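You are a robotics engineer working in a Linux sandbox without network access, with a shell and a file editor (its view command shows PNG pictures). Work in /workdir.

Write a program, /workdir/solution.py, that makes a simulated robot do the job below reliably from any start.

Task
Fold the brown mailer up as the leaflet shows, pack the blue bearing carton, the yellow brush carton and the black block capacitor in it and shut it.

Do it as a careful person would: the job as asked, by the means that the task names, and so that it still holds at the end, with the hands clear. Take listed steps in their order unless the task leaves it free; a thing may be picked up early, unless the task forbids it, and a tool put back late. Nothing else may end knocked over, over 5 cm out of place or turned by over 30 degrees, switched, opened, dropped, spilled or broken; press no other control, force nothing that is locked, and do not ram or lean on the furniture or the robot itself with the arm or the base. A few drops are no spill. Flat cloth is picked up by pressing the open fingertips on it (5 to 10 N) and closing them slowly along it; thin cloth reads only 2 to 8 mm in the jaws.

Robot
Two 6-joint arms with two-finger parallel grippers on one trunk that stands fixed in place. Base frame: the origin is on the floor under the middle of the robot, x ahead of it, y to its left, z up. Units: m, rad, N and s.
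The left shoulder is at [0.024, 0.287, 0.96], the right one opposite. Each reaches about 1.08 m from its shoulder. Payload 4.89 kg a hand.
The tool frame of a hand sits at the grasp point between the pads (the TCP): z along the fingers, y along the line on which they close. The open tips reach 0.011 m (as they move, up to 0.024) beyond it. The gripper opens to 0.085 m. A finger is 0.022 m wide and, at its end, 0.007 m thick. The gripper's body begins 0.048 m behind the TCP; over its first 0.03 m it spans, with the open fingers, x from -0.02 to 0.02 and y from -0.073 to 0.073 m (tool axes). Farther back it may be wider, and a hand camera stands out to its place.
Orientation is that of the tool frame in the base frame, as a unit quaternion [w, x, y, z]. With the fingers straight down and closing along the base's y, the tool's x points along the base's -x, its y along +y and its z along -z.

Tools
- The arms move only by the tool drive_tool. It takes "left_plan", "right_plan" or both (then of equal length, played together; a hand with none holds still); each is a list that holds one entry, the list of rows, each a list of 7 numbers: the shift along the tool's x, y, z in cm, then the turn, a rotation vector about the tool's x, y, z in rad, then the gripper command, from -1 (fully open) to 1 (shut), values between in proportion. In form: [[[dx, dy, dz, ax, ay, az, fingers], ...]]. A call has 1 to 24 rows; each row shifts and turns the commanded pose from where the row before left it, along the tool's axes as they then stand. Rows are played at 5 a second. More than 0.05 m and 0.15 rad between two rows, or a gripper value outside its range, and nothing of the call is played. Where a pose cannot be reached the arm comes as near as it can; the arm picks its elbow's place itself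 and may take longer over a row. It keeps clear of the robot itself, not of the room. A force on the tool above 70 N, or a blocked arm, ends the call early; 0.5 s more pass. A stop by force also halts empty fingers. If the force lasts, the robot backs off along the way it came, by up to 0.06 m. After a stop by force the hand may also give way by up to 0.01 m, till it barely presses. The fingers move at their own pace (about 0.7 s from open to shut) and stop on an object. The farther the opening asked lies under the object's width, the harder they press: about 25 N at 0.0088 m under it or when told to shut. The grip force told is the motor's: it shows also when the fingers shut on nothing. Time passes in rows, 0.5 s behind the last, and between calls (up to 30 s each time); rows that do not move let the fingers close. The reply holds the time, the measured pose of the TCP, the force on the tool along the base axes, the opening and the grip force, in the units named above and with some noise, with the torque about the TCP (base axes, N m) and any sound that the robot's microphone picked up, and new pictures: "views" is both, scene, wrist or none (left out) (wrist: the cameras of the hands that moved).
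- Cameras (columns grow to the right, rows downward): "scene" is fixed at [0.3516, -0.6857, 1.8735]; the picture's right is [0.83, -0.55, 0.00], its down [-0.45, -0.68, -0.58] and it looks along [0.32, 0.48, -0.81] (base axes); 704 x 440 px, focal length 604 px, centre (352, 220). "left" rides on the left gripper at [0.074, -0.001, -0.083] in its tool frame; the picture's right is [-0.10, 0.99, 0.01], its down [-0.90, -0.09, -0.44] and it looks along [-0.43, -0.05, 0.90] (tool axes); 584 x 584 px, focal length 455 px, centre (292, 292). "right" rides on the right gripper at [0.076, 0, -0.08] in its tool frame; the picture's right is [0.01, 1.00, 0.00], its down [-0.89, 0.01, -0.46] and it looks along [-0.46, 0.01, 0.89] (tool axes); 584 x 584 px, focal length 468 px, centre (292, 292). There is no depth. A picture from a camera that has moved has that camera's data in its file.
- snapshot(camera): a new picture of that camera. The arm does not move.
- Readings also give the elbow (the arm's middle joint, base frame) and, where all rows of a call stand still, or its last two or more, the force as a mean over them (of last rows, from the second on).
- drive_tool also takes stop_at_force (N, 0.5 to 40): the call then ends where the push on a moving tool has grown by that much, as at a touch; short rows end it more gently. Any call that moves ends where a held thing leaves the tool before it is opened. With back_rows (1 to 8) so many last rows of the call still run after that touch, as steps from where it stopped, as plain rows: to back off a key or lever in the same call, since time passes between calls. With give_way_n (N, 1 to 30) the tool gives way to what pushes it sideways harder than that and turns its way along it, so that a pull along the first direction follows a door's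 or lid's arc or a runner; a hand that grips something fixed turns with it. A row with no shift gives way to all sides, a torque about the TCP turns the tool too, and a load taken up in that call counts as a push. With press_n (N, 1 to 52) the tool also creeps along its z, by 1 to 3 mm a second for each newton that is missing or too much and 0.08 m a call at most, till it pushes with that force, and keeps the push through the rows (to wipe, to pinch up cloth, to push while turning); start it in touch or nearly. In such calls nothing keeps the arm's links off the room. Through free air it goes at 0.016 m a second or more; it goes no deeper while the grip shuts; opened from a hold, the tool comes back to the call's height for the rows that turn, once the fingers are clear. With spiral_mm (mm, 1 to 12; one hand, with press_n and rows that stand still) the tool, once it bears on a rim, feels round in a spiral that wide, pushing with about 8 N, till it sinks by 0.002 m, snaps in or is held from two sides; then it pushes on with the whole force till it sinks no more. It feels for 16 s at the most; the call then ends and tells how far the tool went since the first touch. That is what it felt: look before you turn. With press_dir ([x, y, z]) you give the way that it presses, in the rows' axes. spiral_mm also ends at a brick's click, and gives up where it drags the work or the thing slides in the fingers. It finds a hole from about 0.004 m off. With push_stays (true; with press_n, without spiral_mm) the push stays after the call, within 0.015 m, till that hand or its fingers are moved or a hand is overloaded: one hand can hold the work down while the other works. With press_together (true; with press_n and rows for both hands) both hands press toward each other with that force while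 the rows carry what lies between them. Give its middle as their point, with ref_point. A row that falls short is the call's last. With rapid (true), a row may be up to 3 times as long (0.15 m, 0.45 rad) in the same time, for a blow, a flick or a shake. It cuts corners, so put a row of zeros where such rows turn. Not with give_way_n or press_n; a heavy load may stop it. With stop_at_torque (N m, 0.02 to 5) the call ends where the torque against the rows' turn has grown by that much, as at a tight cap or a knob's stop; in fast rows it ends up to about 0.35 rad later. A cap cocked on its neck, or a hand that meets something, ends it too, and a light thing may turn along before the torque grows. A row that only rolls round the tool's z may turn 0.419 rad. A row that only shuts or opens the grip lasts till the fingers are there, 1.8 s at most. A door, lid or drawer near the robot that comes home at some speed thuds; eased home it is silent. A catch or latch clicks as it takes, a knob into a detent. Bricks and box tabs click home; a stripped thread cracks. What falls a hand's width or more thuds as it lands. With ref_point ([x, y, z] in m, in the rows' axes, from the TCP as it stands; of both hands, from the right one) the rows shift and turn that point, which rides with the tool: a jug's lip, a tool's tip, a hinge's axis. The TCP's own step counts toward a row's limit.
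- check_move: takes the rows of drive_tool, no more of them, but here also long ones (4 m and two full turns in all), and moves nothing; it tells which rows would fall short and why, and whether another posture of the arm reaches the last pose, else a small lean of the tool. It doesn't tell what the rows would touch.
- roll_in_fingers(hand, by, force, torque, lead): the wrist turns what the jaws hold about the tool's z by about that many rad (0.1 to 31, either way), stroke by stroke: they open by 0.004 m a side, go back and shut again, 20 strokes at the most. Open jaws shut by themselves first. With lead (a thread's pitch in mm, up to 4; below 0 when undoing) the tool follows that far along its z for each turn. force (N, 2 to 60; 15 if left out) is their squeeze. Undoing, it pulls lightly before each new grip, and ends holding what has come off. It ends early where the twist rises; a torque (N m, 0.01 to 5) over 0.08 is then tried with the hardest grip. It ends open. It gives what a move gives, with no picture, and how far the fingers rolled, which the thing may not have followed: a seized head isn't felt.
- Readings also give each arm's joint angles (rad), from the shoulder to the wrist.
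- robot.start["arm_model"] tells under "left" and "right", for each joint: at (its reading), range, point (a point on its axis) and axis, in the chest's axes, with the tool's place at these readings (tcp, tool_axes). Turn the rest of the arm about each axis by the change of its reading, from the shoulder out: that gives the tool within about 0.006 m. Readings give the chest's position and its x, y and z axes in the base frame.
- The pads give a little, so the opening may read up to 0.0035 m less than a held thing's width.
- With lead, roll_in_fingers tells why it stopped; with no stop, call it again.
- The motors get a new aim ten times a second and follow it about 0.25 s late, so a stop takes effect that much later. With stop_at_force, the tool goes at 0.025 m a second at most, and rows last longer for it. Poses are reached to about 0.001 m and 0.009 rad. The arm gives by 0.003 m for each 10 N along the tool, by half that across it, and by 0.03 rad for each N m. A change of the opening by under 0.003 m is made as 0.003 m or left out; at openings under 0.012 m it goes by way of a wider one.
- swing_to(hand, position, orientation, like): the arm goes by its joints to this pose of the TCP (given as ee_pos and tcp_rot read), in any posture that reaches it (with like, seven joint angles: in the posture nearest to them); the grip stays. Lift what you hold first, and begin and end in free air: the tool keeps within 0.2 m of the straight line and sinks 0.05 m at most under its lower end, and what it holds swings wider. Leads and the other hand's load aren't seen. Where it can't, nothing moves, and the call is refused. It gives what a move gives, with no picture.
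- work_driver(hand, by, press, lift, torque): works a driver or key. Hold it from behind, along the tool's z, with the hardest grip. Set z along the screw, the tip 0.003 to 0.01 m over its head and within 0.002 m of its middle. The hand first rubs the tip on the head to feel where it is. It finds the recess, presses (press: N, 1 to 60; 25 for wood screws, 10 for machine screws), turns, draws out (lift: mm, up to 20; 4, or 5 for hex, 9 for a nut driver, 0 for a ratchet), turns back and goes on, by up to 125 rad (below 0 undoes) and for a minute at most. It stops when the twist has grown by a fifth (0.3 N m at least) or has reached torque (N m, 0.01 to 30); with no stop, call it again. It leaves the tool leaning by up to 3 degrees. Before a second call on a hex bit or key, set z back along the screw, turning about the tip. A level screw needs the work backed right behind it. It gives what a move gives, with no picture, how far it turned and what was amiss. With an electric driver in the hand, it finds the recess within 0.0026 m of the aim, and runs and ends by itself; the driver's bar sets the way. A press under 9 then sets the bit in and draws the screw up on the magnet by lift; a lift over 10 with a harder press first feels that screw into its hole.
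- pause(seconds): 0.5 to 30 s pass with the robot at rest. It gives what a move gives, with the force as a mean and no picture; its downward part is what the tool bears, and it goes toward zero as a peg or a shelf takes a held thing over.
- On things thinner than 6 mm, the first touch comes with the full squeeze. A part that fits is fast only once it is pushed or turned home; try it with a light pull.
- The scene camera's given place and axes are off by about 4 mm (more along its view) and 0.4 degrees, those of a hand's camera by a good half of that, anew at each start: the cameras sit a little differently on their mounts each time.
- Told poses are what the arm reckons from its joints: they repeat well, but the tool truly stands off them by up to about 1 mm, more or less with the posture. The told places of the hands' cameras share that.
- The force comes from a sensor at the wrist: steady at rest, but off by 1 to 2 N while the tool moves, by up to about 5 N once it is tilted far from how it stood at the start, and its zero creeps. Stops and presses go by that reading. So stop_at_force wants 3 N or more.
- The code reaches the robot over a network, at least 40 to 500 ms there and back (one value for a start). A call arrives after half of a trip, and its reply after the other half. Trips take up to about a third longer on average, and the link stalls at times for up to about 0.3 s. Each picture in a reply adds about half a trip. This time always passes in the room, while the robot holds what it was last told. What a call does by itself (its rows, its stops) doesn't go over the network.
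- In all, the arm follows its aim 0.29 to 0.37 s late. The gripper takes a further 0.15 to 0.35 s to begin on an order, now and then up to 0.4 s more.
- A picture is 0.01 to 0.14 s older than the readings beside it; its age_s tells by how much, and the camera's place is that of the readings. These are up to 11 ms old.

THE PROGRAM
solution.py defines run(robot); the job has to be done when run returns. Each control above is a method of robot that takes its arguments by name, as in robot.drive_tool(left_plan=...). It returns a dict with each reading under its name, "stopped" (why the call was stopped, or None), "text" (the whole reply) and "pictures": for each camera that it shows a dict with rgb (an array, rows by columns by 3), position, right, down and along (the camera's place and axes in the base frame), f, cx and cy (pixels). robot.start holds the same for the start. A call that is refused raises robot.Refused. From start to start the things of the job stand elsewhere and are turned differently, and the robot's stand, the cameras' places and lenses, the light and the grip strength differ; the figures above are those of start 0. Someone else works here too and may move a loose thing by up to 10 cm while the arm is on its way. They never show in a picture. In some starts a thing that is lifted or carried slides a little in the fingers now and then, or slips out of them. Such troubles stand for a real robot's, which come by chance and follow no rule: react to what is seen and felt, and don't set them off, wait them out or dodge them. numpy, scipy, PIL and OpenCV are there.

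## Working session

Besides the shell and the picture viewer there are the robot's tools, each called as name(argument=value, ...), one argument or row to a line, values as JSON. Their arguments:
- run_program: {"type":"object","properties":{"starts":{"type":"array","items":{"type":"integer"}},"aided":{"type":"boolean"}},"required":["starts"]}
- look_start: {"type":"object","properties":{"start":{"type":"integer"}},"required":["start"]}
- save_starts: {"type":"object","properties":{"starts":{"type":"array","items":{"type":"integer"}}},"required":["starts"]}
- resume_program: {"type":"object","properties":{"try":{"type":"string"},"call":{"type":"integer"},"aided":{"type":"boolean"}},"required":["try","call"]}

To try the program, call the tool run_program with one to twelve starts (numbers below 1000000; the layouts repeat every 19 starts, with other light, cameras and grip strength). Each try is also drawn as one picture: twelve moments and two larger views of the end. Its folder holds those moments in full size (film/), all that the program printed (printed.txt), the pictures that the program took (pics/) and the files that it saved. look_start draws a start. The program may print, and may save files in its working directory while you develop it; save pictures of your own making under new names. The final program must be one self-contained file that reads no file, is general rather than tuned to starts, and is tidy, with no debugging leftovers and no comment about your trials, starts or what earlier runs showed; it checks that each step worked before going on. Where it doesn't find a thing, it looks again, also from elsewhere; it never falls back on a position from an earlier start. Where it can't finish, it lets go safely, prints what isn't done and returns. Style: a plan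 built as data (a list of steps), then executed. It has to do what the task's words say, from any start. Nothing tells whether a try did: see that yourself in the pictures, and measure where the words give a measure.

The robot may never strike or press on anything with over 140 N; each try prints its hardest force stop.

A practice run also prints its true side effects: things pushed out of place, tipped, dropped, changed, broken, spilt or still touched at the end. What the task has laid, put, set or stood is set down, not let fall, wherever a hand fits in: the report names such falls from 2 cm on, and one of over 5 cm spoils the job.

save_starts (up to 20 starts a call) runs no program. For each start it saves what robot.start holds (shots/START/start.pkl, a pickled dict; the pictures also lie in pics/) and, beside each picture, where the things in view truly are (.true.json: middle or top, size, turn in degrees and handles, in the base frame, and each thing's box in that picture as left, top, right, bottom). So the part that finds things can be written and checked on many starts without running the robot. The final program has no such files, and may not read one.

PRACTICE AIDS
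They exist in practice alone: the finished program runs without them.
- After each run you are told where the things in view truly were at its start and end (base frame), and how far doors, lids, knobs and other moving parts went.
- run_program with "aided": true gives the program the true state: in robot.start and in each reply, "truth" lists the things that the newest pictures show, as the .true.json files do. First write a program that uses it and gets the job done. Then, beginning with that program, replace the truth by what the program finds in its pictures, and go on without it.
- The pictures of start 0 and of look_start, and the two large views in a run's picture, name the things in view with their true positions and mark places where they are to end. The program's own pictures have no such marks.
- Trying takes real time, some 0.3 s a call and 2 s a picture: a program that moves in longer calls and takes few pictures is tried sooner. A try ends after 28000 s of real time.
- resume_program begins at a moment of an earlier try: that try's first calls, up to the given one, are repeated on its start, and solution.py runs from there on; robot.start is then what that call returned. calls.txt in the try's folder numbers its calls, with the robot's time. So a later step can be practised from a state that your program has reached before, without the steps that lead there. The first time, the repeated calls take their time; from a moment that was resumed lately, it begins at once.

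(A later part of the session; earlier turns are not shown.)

View /tmp/a.png

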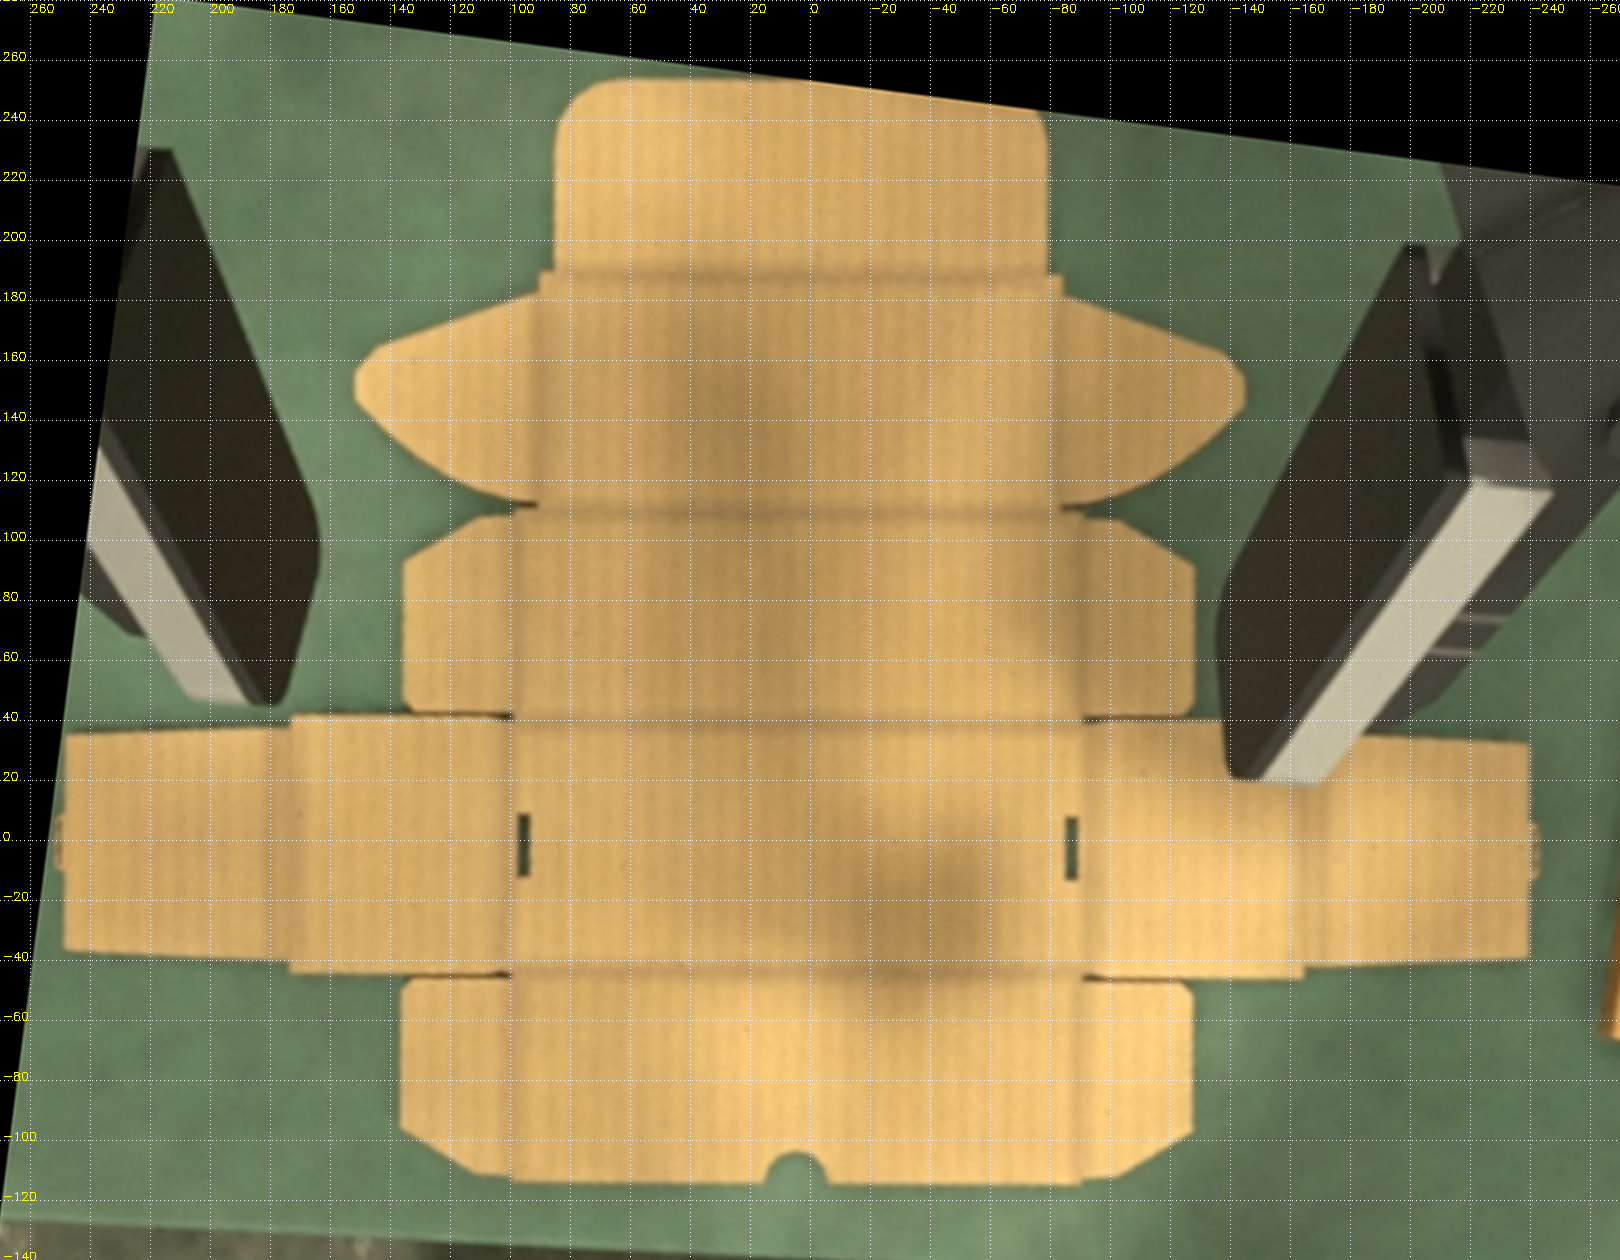

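```bash
cd /workdir; cat > dev/xlib.py <<'EOF'
import numpy as np, cv2
from scipy.spatial.transform import Rotation as Rot
np.set_printoptions(precision=1,suppress=True,linewidth=200)
def rot_of(q): return Rot.from_quat([q[1],q[2],q[3],q[0]]).as_matrix()
DOWN=np.diag([-1.,1.,-1.])
def Rx(a): return Rot.from_euler('x',a,degrees=True).as_matrix()
def Ry(a): return Rot.from_euler('y',a,degrees=True).as_matrix()
def Rz(a): return Rot.from_euler('z',a,degrees=True).as_matrix()
def sin(a): return np.sin(np.radians(a))
def cos(a): return np.cos(np.radians(a))
def reach(w): return 11+np.sqrt(57.5**2-(37-(85.4-w)/2)**2)-44
def ori(fwd=0,left=0,spin=0):
    "fingers lean so as to point forward / left by these angles"
    t=np.array([left,-fwd,0.])
    return Rot.from_rotvec(np.radians(t)).as_matrix()@Rz(spin)@DOWN
SHORT={'front wall':'FW','back wall':'BW','lid':'LID','tuck flap':'TUCK','left front ear':'LFE','left back ear':'LBE','right front ear':'RFE','right back ear':'RBE','left outer wall':'LO','left wall top':'LT','left inner wall':'LI','right outer wall':'RO','right wall top':'RT','right inner wall':'RI','left lid wing':'LW','right lid wing':'RW'}
class X:
    def __init__(s,robot,frame=None):
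        s.r=robot;s.st=robot.start;s.cmd={};s.w={};s.th={}
        if 'left_ee_pos' not in s.st: s.st=robot.pause(seconds=.5)
        for h in('left','right'): s.sync(h); s.w[h]=min(85,s.st[h+'_width']*1000) if s.st[h+'_width']>.002 else 0
        for t in robot.start.get('truth',[]): s.th[t['name']]=t
        if frame is None: s.reframe()
        else: s.o=np.array(frame[:3]);s.F=Rz(frame[3])
    def reframe(s):
        t=s.th['brown mailer'];s.o=np.array([*t['centre'][:2],t['foot_top_z'][0]]);s.F=Rz(t['yaw']+90)
    def sync(s,h): s.cmd[h]=(np.array(s.st[h+'_ee_pos']),rot_of(s.st[h+'_tcp_rot']))
    def P(s,p,R,w=0,pt=(0,0,0)):
        "pose with tool point pt (mm from the middle of the tips) at p (mm, box frame)"
        Rb=s.F@R
        return (s.o+s.F@np.array(p,float)/1000-Rb@(np.array(pt,float)+[0,0,reach(w)])/1000,Rb,w)
    def dense(s,h,poses,step,turn):
        out=[];p0,R0=s.cmd[h]
        for p,R,w in poses:
            rv=Rot.from_matrix(R0.T@R).as_rotvec()
            n=int(max(np.linalg.norm(p-p0)/step,np.linalg.norm(rv)/turn))+1
            for i in range(1,n+1): out.append((p0+(p-p0)*i/n,R0@Rot.from_rotvec(rv*i/n).as_matrix(),w))
            p0,R0=p,R
        return out
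    def go(s,left=None,right=None,step=.04,turn=.14,tag='',**kw):
        paths={h:s.dense(h,ps if isinstance(ps,list) else [ps],step,turn) for h,ps in(('left',left),('right',right)) if ps is not None}
        n=max(map(len,paths.values()))
        for h in paths: paths[h]+=[paths[h][-1]]*(n-len(paths[h]))
        for k in range(0,n,24):
            a={}
            for h,path in paths.items():
                p0,R0=s.cmd[h];rows=[]
                for p,R,w in path[k:k+24]:
                    rows.append([float(x) for x in[*(R0.T@(p-p0)*100),*Rot.from_matrix(R0.T@R).as_rotvec(),1-2*w/85]]);p0,R0=p,R
                s.cmd[h]=(p0,R0);s.w[h]=w;a[h+'_plan']=[rows]
            s.st=s.r.drive_tool(**a,**kw)
            odd=[l for l in s.st['text'].split('\n') if not l.startswith(('left_','right_','chest','time','left joints allow','right joints allow'))]
            if odd: print('   !',odd)
            if s.st['stopped'] or 'press_n' in kw or 'give_way_n' in kw or any('short by' in l for l in odd):
                for h in paths: s.sync(h)
                if s.st['stopped']: break
        if tag: s.say(tag)
        return s.st
    def tip(s,h):
        R=rot_of(s.st[h+'_tcp_rot']);return s.F.T@((np.array(s.st[h+'_ee_pos'])-s.o)*1000+R[:,2]*reach(s.st[h+'_width']*1000))
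    def force(s,h): return s.F.T@np.array(s.st[h+'_contact_force'])
    def say(s,tag):
        print(tag,'t',s.st['time'],*[f"{h[0].upper()} {s.tip(h)} F{s.force(h)} w{s.st[h+'_width']*1000:.1f}" for h in('left','right')])
    def rel(s,h,d,w=None):
        p,R=s.cmd[h];return (p+s.F@np.array(d,float)/1000,R,s.w[h] if w is None else w)
    def look(s,*cams,only=None):
        seen={}
        for c in cams or('scene',):
            r=s.r.snapshot(camera=c)
            for t in r.get('truth',[]): s.th[t['name']]=t;seen[t['name']]=t
        m=seen.get('brown mailer')
        if m: print('     box',s.F.T@(np.array(m['centre'])-s.o)*1000,m['yaw'],m['tilt'],' '.join(f"{b}={seen['brown mailer '+a]['now']:.0f}" for a,b in SHORT.items() if 'brown mailer '+a in seen and abs(seen['brown mailer '+a]['now'])>.6))
EOF
cat > dev/e1.py <<'EOF'
def run(robot):
    x=X(robot);P=x.P
    RL=ori(10,-35,0);RR=ori(0,25,0)
    x.go(P((0,70,60),RL),P((-130,-50,60),RR),tag='above')
    x.go(P((0,70,10),RL,pt=(0,7,0)),tag='near')
    x.go(P((0,70,-5),RL,pt=(0,7,0)),step=.002,stop_at_force=4,tag='touchL')
    x.go(x.rel('left',(0,0,-2)),tag='press')
    x.go(x.rel('left',(0,0,0)),tag='zero')
    x.go(x.rel('left',(0,0,0)),tag='zero')
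    pt=(-11,-7,0)
    x.go(None,P((-120,-50,8),RR,pt=pt),tag='near')
    x.go(None,P((-120,-50,-5),RR,pt=pt),step=.002,stop_at_force=4,tag='touchR')
    x.go(None,P((-120,-50,.8),RR,pt=pt),tag='skim')
    x.look('right')
    x.go(None,P((-105,-50,.8),RR,pt=pt),step=.001,stop_at_force=4,tag='edge')
    x.look('right')
    for a0,a1 in((0,10),(10,20),(20,40),(40,60)):
        x.go(None,[P((-41.5-69.5*cos(a),-50,.8+69.5*sin(a)),ori(a*.5,25,0),pt=pt) for a in np.linspace(a0,a1,6)[1:]],tag=f'arc{a1}')
        x.look('right')
    x.look('scene','left')
EOF
cat dev/xlib.py dev/e1.py > solution.py
```

```text
(no output)
```

run_program(
  starts=[0],
  aided=true,
)

```text
start 0: the program ran to its end; ended at 38 s after 22 calls; force stops 0; side effects: mailer is still touched; picture: runs/003_start0/film.png
truly, at the start (base frame, m): brown mailer middle [0.726, 0.012, 0.729], turned -86.0 degrees; blue bearing carton middle [0.72, -0.328, 0.745], turned 178.0 degrees; brown mailer inside top [0.73, 0.012, 0.731], turned -86.0 degrees; yellow brush carton middle [0.824, -0.337, 0.745], turned -48.0 degrees; black block capacitor middle [0.916, -0.324, 0.746], turned -79.0 degrees; brown mailer left front ear middle [0.643, 0.119, 0.729], turned to -0.0 degrees (shut 90.0, open 0.0); brown mailer left outer wall middle [0.717, 0.146, 0.729], turned to -0.0 degrees (shut 90.0, open 0.0); brown mailer left wall top middle [0.714, 0.184, 0.729], turned to -0.0 degrees (shut 90.0, open 0.0); brown mailer front wall middle [0.649, 0.007, 0.729], turned to -0.0 degrees (shut 90.0, open 0.0); brown mailer left inner wall middle [0.711, 0.222, 0.729], turned to -0.0 degrees (shut 90.0, open 0.0); brown mailer left back ear middle [0.793, 0.13, 0.729], turned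 to 0.0 degrees (shut 90.0, open 0.0); brown mailer back wall middle [0.803, 0.017, 0.729], turned to -0.0 degrees (shut 90.0, open 0.0); brown mailer right front ear middle [0.658, -0.106, 0.729], turned to -0.0 degrees (shut 90.0, open 0.0); brown mailer left lid wing middle [0.868, 0.134, 0.729], turned to 0.0 degrees (shut 90.0, open 0.0); order board middle [0.816, -0.325, 0.733], turned -95.0 degrees; brown mailer right inner wall middle [0.74, -0.198, 0.729], turned to -0.0 degrees (shut 90.0, open 0.0)
truly, at the end (base frame, m): brown mailer middle [0.731, 0.014, 0.729], turned -83.0 degrees; blue bearing carton middle [0.72, -0.328, 0.745], turned 178.0 degrees; brown mailer inside top [0.735, 0.014, 0.731], turned -83.0 degrees; yellow brush carton middle [0.824, -0.337, 0.745], turned -48.0 degrees; black block capacitor middle [0.916, -0.324, 0.746], turned -79.0 degrees; brown mailer left outer wall middle [0.715, 0.147, 0.729], turned to 0.0 degrees (shut 90.0, open 0.0); brown mailer left front ear middle [0.643, 0.117, 0.729], turned to 0.0 degrees (shut 90.0, open 0.0); brown mailer left back ear middle [0.792, 0.135, 0.729], turned to 0.0 degrees (shut 90.0, open 0.0); brown mailer front wall middle [0.655, 0.005, 0.729], turned to 0.0 degrees (shut 90.0, open 0.0); brown mailer left wall top middle [0.71, 0.185, 0.729], turned to -0.0 degrees (shut 90.0, open 0.0); brown mailer right front ear middle [0.67, -0.107, 0.729], turned to 0.0 degrees (shut 90.0, open 0.0); brown mailer back wall middle [0.808, 0.023, 0.729], turned to -0.0 degrees (shut 90.0, open 0.0); brown mailer left inner wall middle [0.706, 0.223, 0.729], turned to -0.0 degrees (shut 90.0, open 0.0); brown mailer right outer wall middle [0.747, -0.119, 0.729], turned to 0.0 degrees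 (shut 90.0, open 0.0); brown mailer left lid wing middle [0.867, 0.143, 0.729], turned to 0.0 degrees (shut 90.0, open 0.0); brown mailer lid middle [0.882, 0.032, 0.729], turned to 0.0 degrees (shut 90.0, open 0.0)
truly, parts that move: brown mailer left front ear turns from 90 (shut) to 0 (open) degrees: -0 at the start, -0 to -0 on the way, 0 at the end; brown mailer left outer wall turns from 90 (shut) to 0 (open) degrees: -0 at the start, -0 to -0 on the way, 0 at the end; brown mailer left wall top turns from 90 (shut) to 0 (open) degrees: -0 at the start, -0 to -0 on the way, -0 at the end; brown mailer front wall turns from 90 (shut) to 0 (open) degrees: -0 at the start, -0 to -0 on the way, 0 at the end; brown mailer left inner wall turns from 90 (shut) to 0 (open) degrees: -0 at the start, -0 to -0 on the way, -0 at the end; brown mailer left back ear turns from 90 (shut) to 0 (open) degrees: 0 at the start, 0 to 0 on the way, 0 at the end; brown mailer back wall turns from 90 (shut) to 0 (open) degrees: -0 at the start, -0 to -0 on the way, -0 at the end; brown mailer right front ear turns from 90 (shut) to 0 (open) degrees: -0 at the start, -0 to -0 on the way, 0 at the end
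above t 3.4 L [ 0.1 70.6 59.9] F[ 1.2 -0.1  1.1] w0.0 R [-129.9  -49.9   59.9] F[-0.9 -0.4 -2.3] w0.0
near t 5.1 L [-0.9 64.7 13.8] F[ 0.9 -0.4  1.3] w0.0 R [-129.9  -49.9   60. ] F[-0.5 -0.7 -2.3] w0.0
   ! ["stopped in row 7 (left hand): the force on the tool changed by as much as was asked; the commanded pose now lies on the row's line, as far along as the tool got"]
touchL t 7.7 L [-0.2 64.2  6.4] F[ 1.4 -0.5  2.9] w0.0 R [-129.9  -50.    60. ] F[-1.  -0.4 -2.3] w0.0
press t 9.1 L [-0.2 64.2  5.9] F[ 0.9 -0.2  5.2] w0.0 R [-130.   -49.9   60. ] F[-0.6 -0.5 -2.2] w0.0
zero t 10.7 L [-0.3 64.2  5.9] F[ 0.3 -0.2  5.6] w0.0 R [-130.   -49.9   60. ] F[-0.7 -0.4 -2.4] w0.0
zero t 12.2 L [-0.3 64.2  5.9] F[ 0.7 -0.2  5.7] w0.0 R [-130.   -49.9   60. ] F[-0.6 -0.7 -2. ] w0.0
near t 13.9 L [-0.3 64.2  5.9] F[0.8 0.  5.7] w0.0 R [-130.7  -43.2   11.4] F[-0.9 -0.3 -1.8] w0.0
   ! ["stopped in row 7 (right hand): the force on the tool changed by as much as was asked; the commanded pose now lies on the row's line, as far along as the tool got"]
touchR t 16.6 L [-0.3 64.2  6.4] F[ 1.5 -0.7  3.2] w0.0 R [-131.1  -43.3    1.2] F[-0.8 -0.1 -0.8] w0.0
skim t 18.1 L [-0.2 64.5  6.6] F[ 1.4 -0.3  3.2] w0.0 R [-131.3  -43.5    3.1] F[-0.5 -0.4 -1.9] w0.0
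     box [0. 0. 1.] -86.0 0 
edge t 23.1 L [-0.1 64.7  6.6] F[1.8 0.4 3.2] w0.0 R [-116.6  -43.9    3.8] F[-1.9 -1.4 -2.3] w0.0
     box [5.1 1.6 1. ] -83.0 0 
arc10 t 26.2 L [-0.2 64.7  6.6] F[1.2 0.4 3.4] w0.0 R [-120.9  -43.7   14.8] F[-1.  -0.2 -2.2] w0.0
     box [5.1 1.6 1. ] -83.0 0 
arc20 t 29.3 L [-0.2 64.7  6.6] F[1.6 0.2 3.2] w0.0 R [-117.6  -43.    25.7] F[-0.6  0.  -2.8] w0.0
     box [5.1 1.6 1. ] -83.0 0 
arc40 t 32.4 L [-0.2 64.7  6.6] F[1.4 0.3 3.4] w0.0 R [-106.1  -42.7   44.9] F[-1.5 -1.1 -2.5] w0.0
     box [5.1 1.6 1. ] -83.0 0 
arc60 t 35.5 L [-0.2 64.6  6.6] F[1.2 0.1 3.2] w0.0 R [-87.  -42.3  58.6] F[-2.1 -0.4 -2.1] w0.0
     box [5.1 1.6 1. ] -83.0 0 
     box [5.1 1.6 1. ] -83.0 0
```

```bash
cd /workdir; cat > dev/e2.py <<'EOF'
def run(robot):
    x=X(robot);P=x.P
    # left camera looks along -v at the right gripper
    RL=Rz(-90)@Ry(-64)@DOWN
    for spin,w in((0,0),(90,0),(90,85)):
        x.go(P((-100,20,230),RL,85),P((-100,-110,110),ori(0,0,spin),w),tag='pose')
        x.look('left')
    x.go(P((-100,200,230),ori(),85))
    for R,w in((ori(),0),(ori(),85),(ori(30,0),0),(ori(0,25),0),(ori(0,45),0),(ori(0,10),40)):
        x.go(None,P((-80,-190,40),R,w))
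        pts=[np.array([a,b*(7+w/2),0]) for a in(-11,11) for b in(-1,1)]
        low=min((R@p)[2] for p in pts)
        x.go(None,P((-80,-190,2-low),R,w))
        out=[]
        for z in (2,0,-1,-2,-3,-4,-5):
            x.go(None,[P((-80,-190,z-low),R,w)]*3)
            out.append(f"{z}:{x.tip('right')[2]+low:.1f}/{x.force('right')[2]:.1f}")
        print(R[:,2],w,*out)
        x.go(None,P((-80,-190,40),R,w))
EOF
cat dev/xlib.py dev/e2.py > solution.py
```

```text
(no output)
```

run_program(
  starts=[0],
  aided=true,
)

```text
start 0: the program ran to its end; ended at 127 s after 67 calls; force stops 0; side effects: none; picture: runs/004_start0/film.png
truly, at the start (base frame, m): brown mailer middle [0.726, 0.012, 0.729], turned -86.0 degrees; blue bearing carton middle [0.72, -0.328, 0.745], turned 178.0 degrees; brown mailer inside top [0.73, 0.012, 0.731], turned -86.0 degrees; yellow brush carton middle [0.824, -0.337, 0.745], turned -48.0 degrees; black block capacitor middle [0.916, -0.324, 0.746], turned -79.0 degrees; brown mailer left front ear middle [0.643, 0.119, 0.729], turned to -0.0 degrees (shut 90.0, open 0.0); brown mailer left outer wall middle [0.717, 0.146, 0.729], turned to -0.0 degrees (shut 90.0, open 0.0); brown mailer left wall top middle [0.714, 0.184, 0.729], turned to -0.0 degrees (shut 90.0, open 0.0); brown mailer front wall middle [0.649, 0.007, 0.729], turned to -0.0 degrees (shut 90.0, open 0.0); brown mailer left inner wall middle [0.711, 0.222, 0.729], turned to -0.0 degrees (shut 90.0, open 0.0); brown mailer left back ear middle [0.793, 0.13, 0.729], turned to 0.0 degrees (shut 90.0, open 0.0); brown mailer back wall middle [0.803, 0.017, 0.729], turned to -0.0 degrees (shut 90.0, open 0.0); brown mailer right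 front ear middle [0.658, -0.106, 0.729], turned to -0.0 degrees (shut 90.0, open 0.0); brown mailer left lid wing middle [0.868, 0.134, 0.729], turned to 0.0 degrees (shut 90.0, open 0.0); order board middle [0.816, -0.325, 0.733], turned -95.0 degrees; brown mailer right inner wall middle [0.74, -0.198, 0.729], turned to -0.0 degrees (shut 90.0, open 0.0)
truly, at the end (base frame, m): brown mailer middle [0.726, 0.012, 0.729], turned -86.0 degrees; blue bearing carton middle [0.72, -0.328, 0.745], turned 178.0 degrees; brown mailer inside top [0.73, 0.012, 0.731], turned -86.0 degrees; yellow brush carton middle [0.824, -0.337, 0.745], turned -48.0 degrees; black block capacitor middle [0.916, -0.324, 0.746], turned -79.0 degrees; brown mailer right inner wall middle [0.74, -0.198, 0.729], turned to -0.0 degrees (shut 90.0, open 0.0); brown mailer right wall top middle [0.737, -0.161, 0.729], turned to -0.0 degrees (shut 90.0, open 0.0); brown mailer right front ear middle [0.658, -0.106, 0.729], turned to -0.0 degrees (shut 90.0, open 0.0); brown mailer right outer wall middle [0.735, -0.122, 0.729], turned to -0.0 degrees (shut 90.0, open 0.0); brown mailer right back ear middle [0.808, -0.096, 0.729], turned to 0.0 degrees (shut 90.0, open 0.0); brown mailer front wall middle [0.649, 0.007, 0.729], turned to -0.0 degrees (shut 90.0, open 0.0); order board middle [0.816, -0.325, 0.733], turned -95.0 degrees; brown mailer right lid wing middle [0.883, -0.09, 0.729], turned to 0.0 degrees (shut 90.0, open 0.0); brown mailer left front ear middle [0.643, 0.119, 0.729], turned to -0.0 degrees (shut 90.0, open 0.0); brown mailer back wall middle [0.803, 0.017, 0.729], turned to -0.0 degrees (shut 90.0, open 0.0); brown mailer left inner wall middle [0.711, 0.222, 0.729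], turned to -0.0 degrees (shut 90.0, open 0.0)
truly, parts that move: brown mailer left front ear turns from 90 (shut) to 0 (open) degrees: -0 at the start, -0 to -0 on the way, -0 at the end; brown mailer left outer wall turns from 90 (shut) to 0 (open) degrees: -0 at the start, -0 to -0 on the way, -0 at the end; brown mailer left wall top turns from 90 (shut) to 0 (open) degrees: -0 at the start, -0 to -0 on the way, -0 at the end; brown mailer front wall turns from 90 (shut) to 0 (open) degrees: -0 at the start, -0 to -0 on the way, -0 at the end; brown mailer left inner wall turns from 90 (shut) to 0 (open) degrees: -0 at the start, -0 to -0 on the way, -0 at the end; brown mailer left back ear turns from 90 (shut) to 0 (open) degrees: 0 at the start, 0 to 0 on the way, 0 at the end; brown mailer back wall turns from 90 (shut) to 0 (open) degrees: -0 at the start, -0 to -0 on the way, -0 at the end; brown mailer right front ear turns from 90 (shut) to 0 (open) degrees: -0 at the start, -0 to -0 on the way, -0 at the end
pose t 3.7 L [-99.1  20.4 230.5] F[1.3 0.  2.6] w85.3 R [-100.1 -110.   110. ] F[ 0.4 -0.1 -0.2] w0.0
     box [0. 0. 1.] -86.0 0 
pose t 8.1 L [-99.2  20.5 230.3] F[ 1.1 -0.2  2.8] w85.3 R [-100.  -110.2  109.9] F[ 0.1 -0.2 -0.3] w0.0
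     box [0. 0. 1.] -86.0 0 
pose t 11.1 L [-99.1  20.5 230.3] F[ 1.3 -0.1  2.8] w85.3 R [-100.1 -110.1  110.2] F[-0.3 -0.1 -0.1] w85.3
     box [0. 0. 1.] -86.0 0 
[ 0.  0. -1.] 0 2:2.6/-0.1 0:0.7/0.4 -1:-0.3/0.2 -2:-0.4/2.9 -3:-0.4/5.7 -4:-0.4/7.8 -5:-0.4/9.9
[ 0.  0. -1.] 85 2:3.1/0.2 0:1.1/0.5 -1:0.1/-0.4 -2:-0.3/1.3 -3:-0.2/4.8 -4:-0.3/6.9 -5:-0.3/7.1
[ 0.5  0.  -0.9] 0 2:3.1/1.1 0:1.3/0.9 -1:-0.6/0.3 -2:-0.7/3.2 -3:-0.7/5.3 -4:-0.8/7.5 -5:-0.8/10.1
[ 0.   0.4 -0.9] 0 2:2.6/-1.4 0:0.5/-1.3 -1:-0.6/-1.5 -2:-1.5/-1.5 -3:-1.7/0.9 -4:-1.7/3.9 -5:-1.7/4.1
[ 0.   0.7 -0.7] 0 2:2.9/-2.6 0:0.9/-3.1 -1:-0.0/-2.6 -2:-1.2/-2.1 -3:-2.2/-2.3 -4:-2.2/0.0 -5:-2.3/3.0
[ 0.   0.2 -1. ] 40 2:3.0/-0.8 0:1.1/-0.5 -1:-0.0/-0.5 -2:-0.7/0.3 -3:-0.7/1.9 -4:-0.8/4.2 -5:-1.1/5.8
```

```bash
cd /workdir; cat > dev/mont.py <<'EOF'
import sys,glob,numpy as np,cv2,os
# usage: mont.py run pattern cols height [first last]
run=sorted(glob.glob('/workdir/runs/'+sys.argv[1]+'*'))[-1]
fs=[f for f in sorted(glob.glob(run+'/pics/*'+sys.argv[2]+'*.png')) if not os.path.basename(f).startswith('000')]
cols=int(sys.argv[3]);H=int(sys.argv[4])
if len(sys.argv)>5: fs=eval('fs['+sys.argv[5]+']')
ims=[]
for f in fs:
    im=cv2.imread(f)
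    if 'scene' not in f: im=im[::-1,::-1]
    else:
        c=[int(a) for a in os.environ.get('CROP','190,70,280').split(',')];im=im[c[1]:c[1]+c[2],c[0]:c[0]+c[2]]
    im=cv2.resize(im,(H,H),interpolation=cv2.INTER_CUBIC if H>im.shape[0] else cv2.INTER_AREA)
    im=(255*(im/255.)**float(os.environ.get('G',.7))).astype(np.uint8)
    cv2.putText(im,os.path.basename(f)[:-4],(3,14),0,.5,(0,255,255));ims.append(im)
while len(ims)%cols: ims.append(ims[0]*0)
cv2.imwrite('/tmp/a.png',np.vstack([np.hstack(ims[i:i+cols]) for i in range(0,len(ims),cols)]))
print(run,len(fs))
EOF
G=.5 python3 dev/mont.py 004 left 3 584
```

```text
/workdir/runs/004_start0 3
```

View /tmp/a.png

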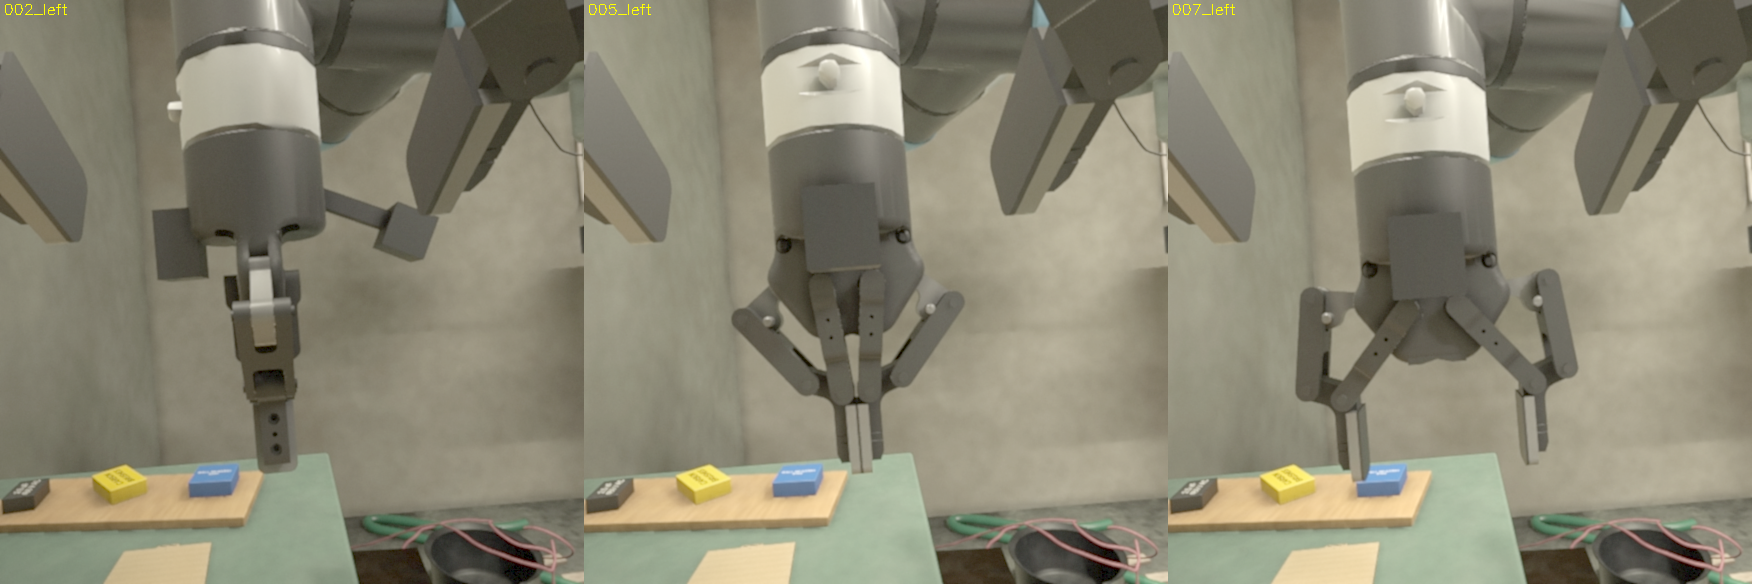

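```bash
cd /workdir; cat > dev/e3.py <<'EOF'
def run(robot):
    x=X(robot,(0.726,0.012,0.7277,4));P=x.P
    RL=ori(0,-35,-90);RR=ori(5,0,90);pt=(0,42.6,0)
    x.go(P((0,50,60),RL),P((-120,-30,60),RR,85,pt),tag='above')
    x.go(P((0,50,8),RL,pt=(10.4,0,0)),P((-120,-30,5),RR,85,pt),tag='near')
    x.go(P((0,50,-6),RL,pt=(10.4,0,0)),P((-118,-30,-1.3),RR,85,pt),step=.003,tag='press')
    x.look('right','left')
    for u in(-114,-113,-112,-111,-110):
        x.go(None,P((u,-30,-.8),RR,85,pt),tag=f'edge{u}')
    for a0,a1 in((0,5),(5,10),(10,20),(20,30),(30,45)):
        x.go(None,[P((-41.5-68.7*cos(a)-1.2*sin(a),-30,1.4-1.2*cos(a)+68.7*sin(a)),ori(5+a*.3,0,90),85,pt) for a in np.linspace(a0,a1,4)[1:]],tag=f'arc{a1}')
        x.look('right')
    x.look('left')
    x.go(None,x.rel('right',(-35,0,10)),tag='off')
    x.look('left')
    x.r.pause(seconds=10)
    x.look('right')
EOF
cat dev/xlib.py dev/e3.py > solution.py
```

```text
(no output)
```

run_program(
  starts=[0],
  aided=true,
)

```text
start 0: the program ran to its end; ended at 45 s after 25 calls; force stops 0; side effects: mailer is still touched; picture: runs/005_start0/film.png
truly, at the start (base frame, m): brown mailer middle [0.726, 0.012, 0.729], turned -86.0 degrees; blue bearing carton middle [0.72, -0.328, 0.745], turned 178.0 degrees; brown mailer inside top [0.73, 0.012, 0.731], turned -86.0 degrees; yellow brush carton middle [0.824, -0.337, 0.745], turned -48.0 degrees; black block capacitor middle [0.916, -0.324, 0.746], turned -79.0 degrees; brown mailer left front ear middle [0.643, 0.119, 0.729], turned to -0.0 degrees (shut 90.0, open 0.0); brown mailer left outer wall middle [0.717, 0.146, 0.729], turned to -0.0 degrees (shut 90.0, open 0.0); brown mailer left wall top middle [0.714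, 0.184, 0.729], turned to -0.0 degrees (shut 90.0, open 0.0); brown mailer front wall middle [0.649, 0.007, 0.729], turned to -0.0 degrees (shut 90.0, open 0.0); brown mailer left inner wall middle [0.711, 0.222, 0.729], turned to -0.0 degrees (shut 90.0, open 0.0); brown mailer left back ear middle [0.793, 0.13, 0.729], turned to 0.0 degrees (shut 90.0, open 0.0); brown mailer back wall middle [0.803, 0.017, 0.729], turned to -0.0 degrees (shut 90.0, open 0.0); brown mailer right front ear middle [0.658, -0.106, 0.729], turned to -0.0 degrees (shut 90.0, open 0.0); brown mailer left lid wing middle [0.868, 0.134, 0.729], turned to 0.0 degrees (shut 90.0, open 0.0); order board middle [0.816, -0.325, 0.733], turned -95.0 degrees; brown mailer right inner wall middle [0.74, -0.198, 0.729], turned to -0.0 degrees (shut 90.0, open 0.0)
truly, at the end (base frame, m): brown mailer middle [0.728, 0.012, 0.729], turned -85.0 degrees; blue bearing carton middle [0.72, -0.328, 0.745], turned 178.0 degrees; brown mailer inside top [0.732, 0.013, 0.731], turned -85.0 degrees; yellow brush carton middle [0.824, -0.337, 0.745], turned -48.0 degrees; black block capacitor middle [0.916, -0.324, 0.746], turned -79.0 degrees; brown mailer left outer wall middle [0.717, 0.146, 0.729], turned to 0.0 degrees (shut 90.0, open 0.0); brown mailer front wall middle [0.651, 0.006, 0.73], turned to 0.2 degrees (shut 90.0, open 0.0); brown mailer left front ear middle [0.644, 0.119, 0.73], turned to 0.0 degrees (shut 90.0, open 0.0); brown mailer left back ear middle [0.794, 0.131, 0.729], turned to 0.0 degrees (shut 90.0, open 0.0); brown mailer back wall middle [0.805, 0.018, 0.729], turned to 0.0 degrees (shut 90.0, open 0.0); brown mailer right front ear middle [0.662, -0.106, 0.73], turned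 to 0.0 degrees (shut 90.0, open 0.0); brown mailer left wall top middle [0.714, 0.185, 0.729], turned to -0.0 degrees (shut 90.0, open 0.0); brown mailer left inner wall middle [0.711, 0.222, 0.729], turned to -0.0 degrees (shut 90.0, open 0.0); brown mailer right outer wall middle [0.738, -0.121, 0.729], turned to 0.0 degrees (shut 90.0, open 0.0); brown mailer left lid wing middle [0.869, 0.136, 0.729], turned to 0.0 degrees (shut 90.0, open 0.0); brown mailer lid middle [0.88, 0.024, 0.729], turned to -0.0 degrees (shut 90.0, open 0.0)
truly, parts that move: brown mailer left front ear turns from 90 (shut) to 0 (open) degrees: -0 at the start, -0 to -0 on the way, 0 at the end; brown mailer left outer wall turns from 90 (shut) to 0 (open) degrees: -0 at the start, -0 to -0 on the way, 0 at the end; brown mailer left wall top turns from 90 (shut) to 0 (open) degrees: -0 at the start, -0 to -0 on the way, -0 at the end; brown mailer front wall turns from 90 (shut) to 0 (open) degrees: -0 at the start, -0 to 4.6 on the way, 0.2 at the end; brown mailer left inner wall turns from 90 (shut) to 0 (open) degrees: -0 at the start, -0 to -0 on the way, -0 at the end; brown mailer left back ear turns from 90 (shut) to 0 (open) degrees: 0 at the start, 0 to 0 on the way, 0 at the end; brown mailer back wall turns from 90 (shut) to 0 (open) degrees: -0 at the start, -0 to -0 on the way, 0 at the end; brown mailer right front ear turns from 90 (shut) to 0 (open) degrees: -0 at the start, -0 to -0 on the way, 0 at the end
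above t 3.6 L [ 0.3 50.2 59.7] F[ 0.6 -0.   0.7] w0.0 R [-77.3 -29.6  64. ] F[-0.1 -0.6 -0.5] w85.3
near t 5.3 L [-0.3 41.3 13.6] F[1.2 0.1 0.8] w0.0 R [-77.2 -30.1   9.7] F[-0.2  0.   0. ] w85.3
press t 7.6 L [-0.1 41.3  8.3] F[-4.4  0.2 20.1] w0.0 R [-75.3 -30.    3.8] F[-2.2 -0.4  3.4] w85.3
     box [0.  0.  1.3] -86.0 0 
edge-114 t 10.6 L [-0.1 41.3  8.3] F[-4.5  0.2 19.9] w0.0 R [-71.3 -30.3   3.9] F[-1.6 -0.5  1.7] w85.3
edge-113 t 12.0 L [-0.1 41.3  8.3] F[-4.3  0.2 20.2] w0.0 R [-70.7 -30.1   4.2] F[-1.9 -0.6  1.7] w85.3
edge-112 t 13.5 L [-0.  41.3  8.3] F[-4.4  0.  20.1] w0.0 R [-70.4 -30.    4.1] F[-3.5 -1.1  2.4] w85.3
edge-111 t 15.0 L [ 0.2 41.4  8.3] F[-3.5  0.5 19.8] w0.0 R [-69.9 -30.1   4. ] F[-4.1  0.4  2.1] w85.3
edge-110 t 16.6 L [ 0.4 41.5  8.3] F[-2.7  0.5 19.8] w0.0 R [-69.4 -30.1   3.7] F[-6.4 -1.4  3.1] w85.7
arc5 t 18.5 L [ 0.8 41.8  8.4] F[-2.2  0.9 19.6] w0.0 R [-68.2 -30.7  10.7] F[-3.4 -0.2 -1.7] w85.3
     box [ 1.  -0.1  1.3] -85.0 0 FW=5
arc10 t 21.2 L [ 0.8 41.8  8.4] F[-2.2  1.3 19.9] w0.0 R [-66.9 -30.5  18.3] F[-1.  -0.2 -0.9] w85.3
     box [ 2.  -0.1  1.3] -85.0 0 
arc20 t 23.9 L [ 0.8 41.8  8.4] F[-1.9  1.2 19.7] w0.0 R [-64.6 -29.9  32. ] F[-0.7 -0.4  0.1] w85.3
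     box [ 2.  -0.1  1.3] -85.0 0 
arc30 t 26.4 L [ 0.9 41.8  8.4] F[-2.3  1.3 19.7] w0.0 R [-59.8 -29.9  46. ] F[-0.8 -0.4 -0.4] w85.3
     box [ 2.  -0.1  1.3] -85.0 0 
arc45 t 29.0 L [ 0.9 41.7  8.4] F[-2.3  1.  20.1] w0.0 R [-50.5 -30.1  62.6] F[-0.9  0.1 -0.6] w85.3
     box [ 2.  -0.1  1.3] -85.0 0 
     box [ 2.  -0.1  1.3] -85.0 0 
off t 31.9 L [ 0.9 41.7  8.4] F[-2.1  1.3 20.2] w0.0 R [-85.2 -30.4  72.7] F[-0.  -0.5  0.1] w85.3
     box [ 2.  -0.1  1.3] -85.0 0 
     box [ 2.  -0.1  1.3] -85.0 0
```

```bash
cd /workdir; cat > dev/e3.py <<'EOF'
def run(robot):
    x=X(robot,(0.726,0.012,0.7277,4));P=x.P
    RL=ori(0,-40,-90);RR=ori(5,0,90);pt=(0,42.6,0)
    x.go(P((25,35,60),RL),P((-120,30,60),RR,85,pt),tag='above')
    x.go(P((25,35,8),RL,pt=(10.4,0,0)),P((-120,30,5),RR,85,pt),tag='near')
    x.go(P((25,35,-6),RL,pt=(10.4,0,0)),P((-118,30,-1.3),RR,85,pt),step=.003,tag='press')
    for u in(-112,-108):
        x.go(None,P((u,30,-.8),RR,85,pt),tag=f'edge{u}')
    r=66.7
    for a0,a1 in((0,5),(5,10),(10,20),(20,30),(30,45)):
        x.go(None,[P((-41.5-r*cos(a)-1.2*sin(a),30,1.4-1.2*cos(a)+r*sin(a)),ori(5+a*.3,0,90),85,pt) for a in np.linspace(a0,a1,4)[1:]],tag=f'arc{a1}')
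        x.look('right')
    x.look('left')
    x.go(None,x.rel('right',(-35,0,10)),tag='off')
    x.look('left')
    x.r.pause(seconds=10)
    x.look('right')
EOF
cat dev/xlib.py dev/e3.py > solution.py
```

```text
(no output)
```

run_program(
  starts=[0],
  aided=true,
)

```text
start 0: the program ran to its end; ended at 39 s after 20 calls; force stops 0; side effects: mailer is still touched; picture: runs/006_start0/film.png
truly, at the start (base frame, m): brown mailer middle [0.726, 0.012, 0.729], turned -86.0 degrees; blue bearing carton middle [0.72, -0.328, 0.745], turned 178.0 degrees; brown mailer inside top [0.73, 0.012, 0.731], turned -86.0 degrees; yellow brush carton middle [0.824, -0.337, 0.745], turned -48.0 degrees; black block capacitor middle [0.916, -0.324, 0.746], turned -79.0 degrees; brown mailer left front ear middle [0.643, 0.119, 0.729], turned to -0.0 degrees (shut 90.0, open 0.0); brown mailer left outer wall middle [0.717, 0.146, 0.729], turned to -0.0 degrees (shut 90.0, open 0.0); brown mailer left wall top middle [0.714, 0.184, 0.729], turned to -0.0 degrees (shut 90.0, open 0.0); brown mailer front wall middle [0.649, 0.007, 0.729], turned to -0.0 degrees (shut 90.0, open 0.0); brown mailer left inner wall middle [0.711, 0.222, 0.729], turned to -0.0 degrees (shut 90.0, open 0.0); brown mailer left back ear middle [0.793, 0.13, 0.729], turned to 0.0 degrees (shut 90.0, open 0.0); brown mailer back wall middle [0.803, 0.017, 0.729], turned to -0.0 degrees (shut 90.0, open 0.0); brown mailer right front ear middle [0.658, -0.106, 0.729], turned to -0.0 degrees (shut 90.0, open 0.0); brown mailer left lid wing middle [0.868, 0.134, 0.729], turned to 0.0 degrees (shut 90.0, open 0.0); order board middle [0.816, -0.325, 0.733], turned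 -95.0 degrees; brown mailer right inner wall middle [0.74, -0.198, 0.729], turned to -0.0 degrees (shut 90.0, open 0.0)
truly, at the end (base frame, m): brown mailer middle [0.729, 0.012, 0.729], turned -86.0 degrees; blue bearing carton middle [0.72, -0.328, 0.745], turned 178.0 degrees; brown mailer inside top [0.733, 0.012, 0.731], turned -86.0 degrees; yellow brush carton middle [0.824, -0.337, 0.745], turned -48.0 degrees; black block capacitor middle [0.916, -0.324, 0.746], turned -79.0 degrees; brown mailer back wall middle [0.806, 0.018, 0.729], turned to 0.1 degrees (shut 90.0, open 0.0); brown mailer front wall middle [0.653, 0.007, 0.736], turned to 11.5 degrees (shut 90.0, open 0.0); brown mailer left back ear middle [0.796, 0.13, 0.729], turned to 0.0 degrees (shut 90.0, open 0.0); brown mailer left outer wall middle [0.719, 0.146, 0.73], turned to 0.7 degrees (shut 90.0, open 0.0); brown mailer left front ear middle [0.647, 0.119, 0.736], turned to 0.0 degrees (shut 90.0, open 0.0); brown mailer left wall top middle [0.717, 0.185, 0.73], turned to -0.0 degrees (shut 90.0, open 0.0); brown mailer lid middle [0.881, 0.023, 0.73], turned to 0.0 degrees (shut 90.0, open 0.0); brown mailer left lid wing middle [0.871, 0.135, 0.73], turned to 0.0 degrees (shut 90.0, open 0.0); brown mailer right front ear middle [0.663, -0.106, 0.736], turned to 0.0 degrees (shut 90.0, open 0.0); brown mailer right back ear middle [0.812, -0.095, 0.729], turned to 0.0 degrees (shut 90.0, open 0.0); brown mailer left inner wall middle [0.714, 0.222, 0.731], turned to -0.0 degrees (shut 90.0, open 0.0)
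truly, parts that move: brown mailer left front ear turns from 90 (shut) to 0 (open) degrees: -0 at the start, -0 to -0 on the way, 0 at the end; brown mailer left outer wall turns from 90 (shut) to 0 (open) degrees: -0 at the start, -0 to 0.7 on the way, 0.7 at the end; brown mailer left wall top turns from 90 (shut) to 0 (open) degrees: -0 at the start, -0 to -0 on the way, -0 at the end; brown mailer front wall turns from 90 (shut) to 0 (open) degrees: -0 at the start, -0 to 18.8 on the way, 11.5 at the end; brown mailer left inner wall turns from 90 (shut) to 0 (open) degrees: -0 at the start, -0 to -0 on the way, -0 at the end; brown mailer left back ear turns from 90 (shut) to 0 (open) degrees: 0 at the start, 0 to 0 on the way, 0 at the end; brown mailer back wall turns from 90 (shut) to 0 (open) degrees: -0 at the start, -0 to 3.7 on the way, 0.1 at the end; brown mailer right front ear turns from 90 (shut) to 0 (open) degrees: -0 at the start, -0 to -0 on the way, 0 at the end
above t 3.7 L [25.5 35.4 60.1] F[0.6 0.2 0.8] w0.0 R [-77.7  30.3  64.3] F[-0.1 -0.2 -0.2] w85.3
near t 5.3 L [25.2 27.1 15. ] F[ 1.  -0.2  1.4] w0.0 R [-77.2  30.1   9.3] F[ 0.2 -0.6  0. ] w85.3
press t 7.6 L [25.4 27.2  9.3] F[-4.   0.4 17.7] w0.0 R [-75.8  30.2   4. ] F[-0.8  1.2  2.7] w85.3
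edge-112 t 9.0 L [25.5 27.1  9.3] F[-4.   0.3 17.8] w0.0 R [-70.1  30.2   4.1] F[-3.6 -0.1  2.1] w85.3
edge-108 t 10.6 L [26.4 27.6  9.2] F[ 0.4  1.1 16.2] w0.0 R [-68.5  30.4   3.8] F[-8.7 -0.7  3. ] w85.7
arc5 t 12.4 L [27.  27.8  9.2] F[ 1.6  0.8 16.8] w0.0 R [-67.6  29.8   9.9] F[-4.8  0.6 -1.4] w85.3
     box [ 3.  -0.2  1.3] -86.0 0 FW=4
arc10 t 14.9 L [27.1 27.7  9.3] F[ 2.1  1.  16.9] w0.0 R [-66.8  29.5  15.4] F[-6.4 -0.7 -2. ] w85.3
     box [ 3.  -0.2  1.3] -86.0 0 FW=8
arc20 t 17.8 L [27.2 27.8 10. ] F[ 1.9  0.9 18.1] w0.0 R [-65.   29.6  29.4] F[-6.4 -0.7 -2.5] w85.3
     box [ 3.  -0.2  3.3] -86.0 2 FW=12 BW=2
arc30 t 20.5 L [27.6 27.7 10.5] F[ 3.1  0.8 18.4] w0.0 R [-61.7  30.   43.3] F[-8.4  0.7 -1.6] w85.7
     box [ 3.  -0.2  4.3] -86.0 4 FW=19 BW=4 LO=1
arc45 t 23.2 L [27.7 27.5  9.1] F[ 3.   1.6 16.8] w0.0 R [-48.8  29.7  61.4] F[-1.9 -0.8 -0.4] w85.3
     box [ 3.  -0.2  1.3] -86.0 0 FW=12 LO=1
     box [ 3.  -0.2  1.3] -86.0 0 FW=12 LO=1
off t 26.2 L [27.7 27.5  9.1] F[ 2.2  0.9 17.2] w0.0 R [-84.1  29.6  71.8] F[-0.6 -0.6 -0.4] w85.3
     box [ 3.  -0.2  1.3] -86.0 0 FW=12 LO=1
     box [ 3.  -0.2  1.3] -86.0 0 FW=12 LO=1
```

```bash
cd /workdir; cat > dev/e4.py <<'EOF'
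def run(robot):
    x=X(robot,(0.729,0.012,0.7277,4));P=x.P
    RL=ori(0,-30,0);pt=(0,4.3,0)
    x.go([x.rel('left',(0,0,20)),P((25,110,10),RL,pt=pt)],P((-150,60,70),ori(35,0,90),0),tag='re')
    x.go(P((25,110,-6),RL,pt=pt),P((-125,60,5),ori(40,0,90),0),tag='press')
    def at(a,r=55): return P((-41.5-r*cos(a)-1.4*sin(a),60,1.4-1.4*cos(a)+r*sin(a)),ori(40,0,90),0,(0,-4.3,0))
    last=11
    for a1 in(30,60,90,105,120,135):
        x.go(None,[at(a,66) for a in np.linspace(last-5,a1,8)]+[at(a1,66)]*2,tag=f'arc{a1}')
        x.look('right')
        x.go(None,[at(a,66) for a in np.linspace(a1,a1*.5,4)],tag='off')
        x.look('right');last=a1*.5+5
    x.r.pause(seconds=30)
    x.look('right','scene')
EOF
cat dev/xlib.py dev/e4.py > solution.py
```

```text
(no output)
```

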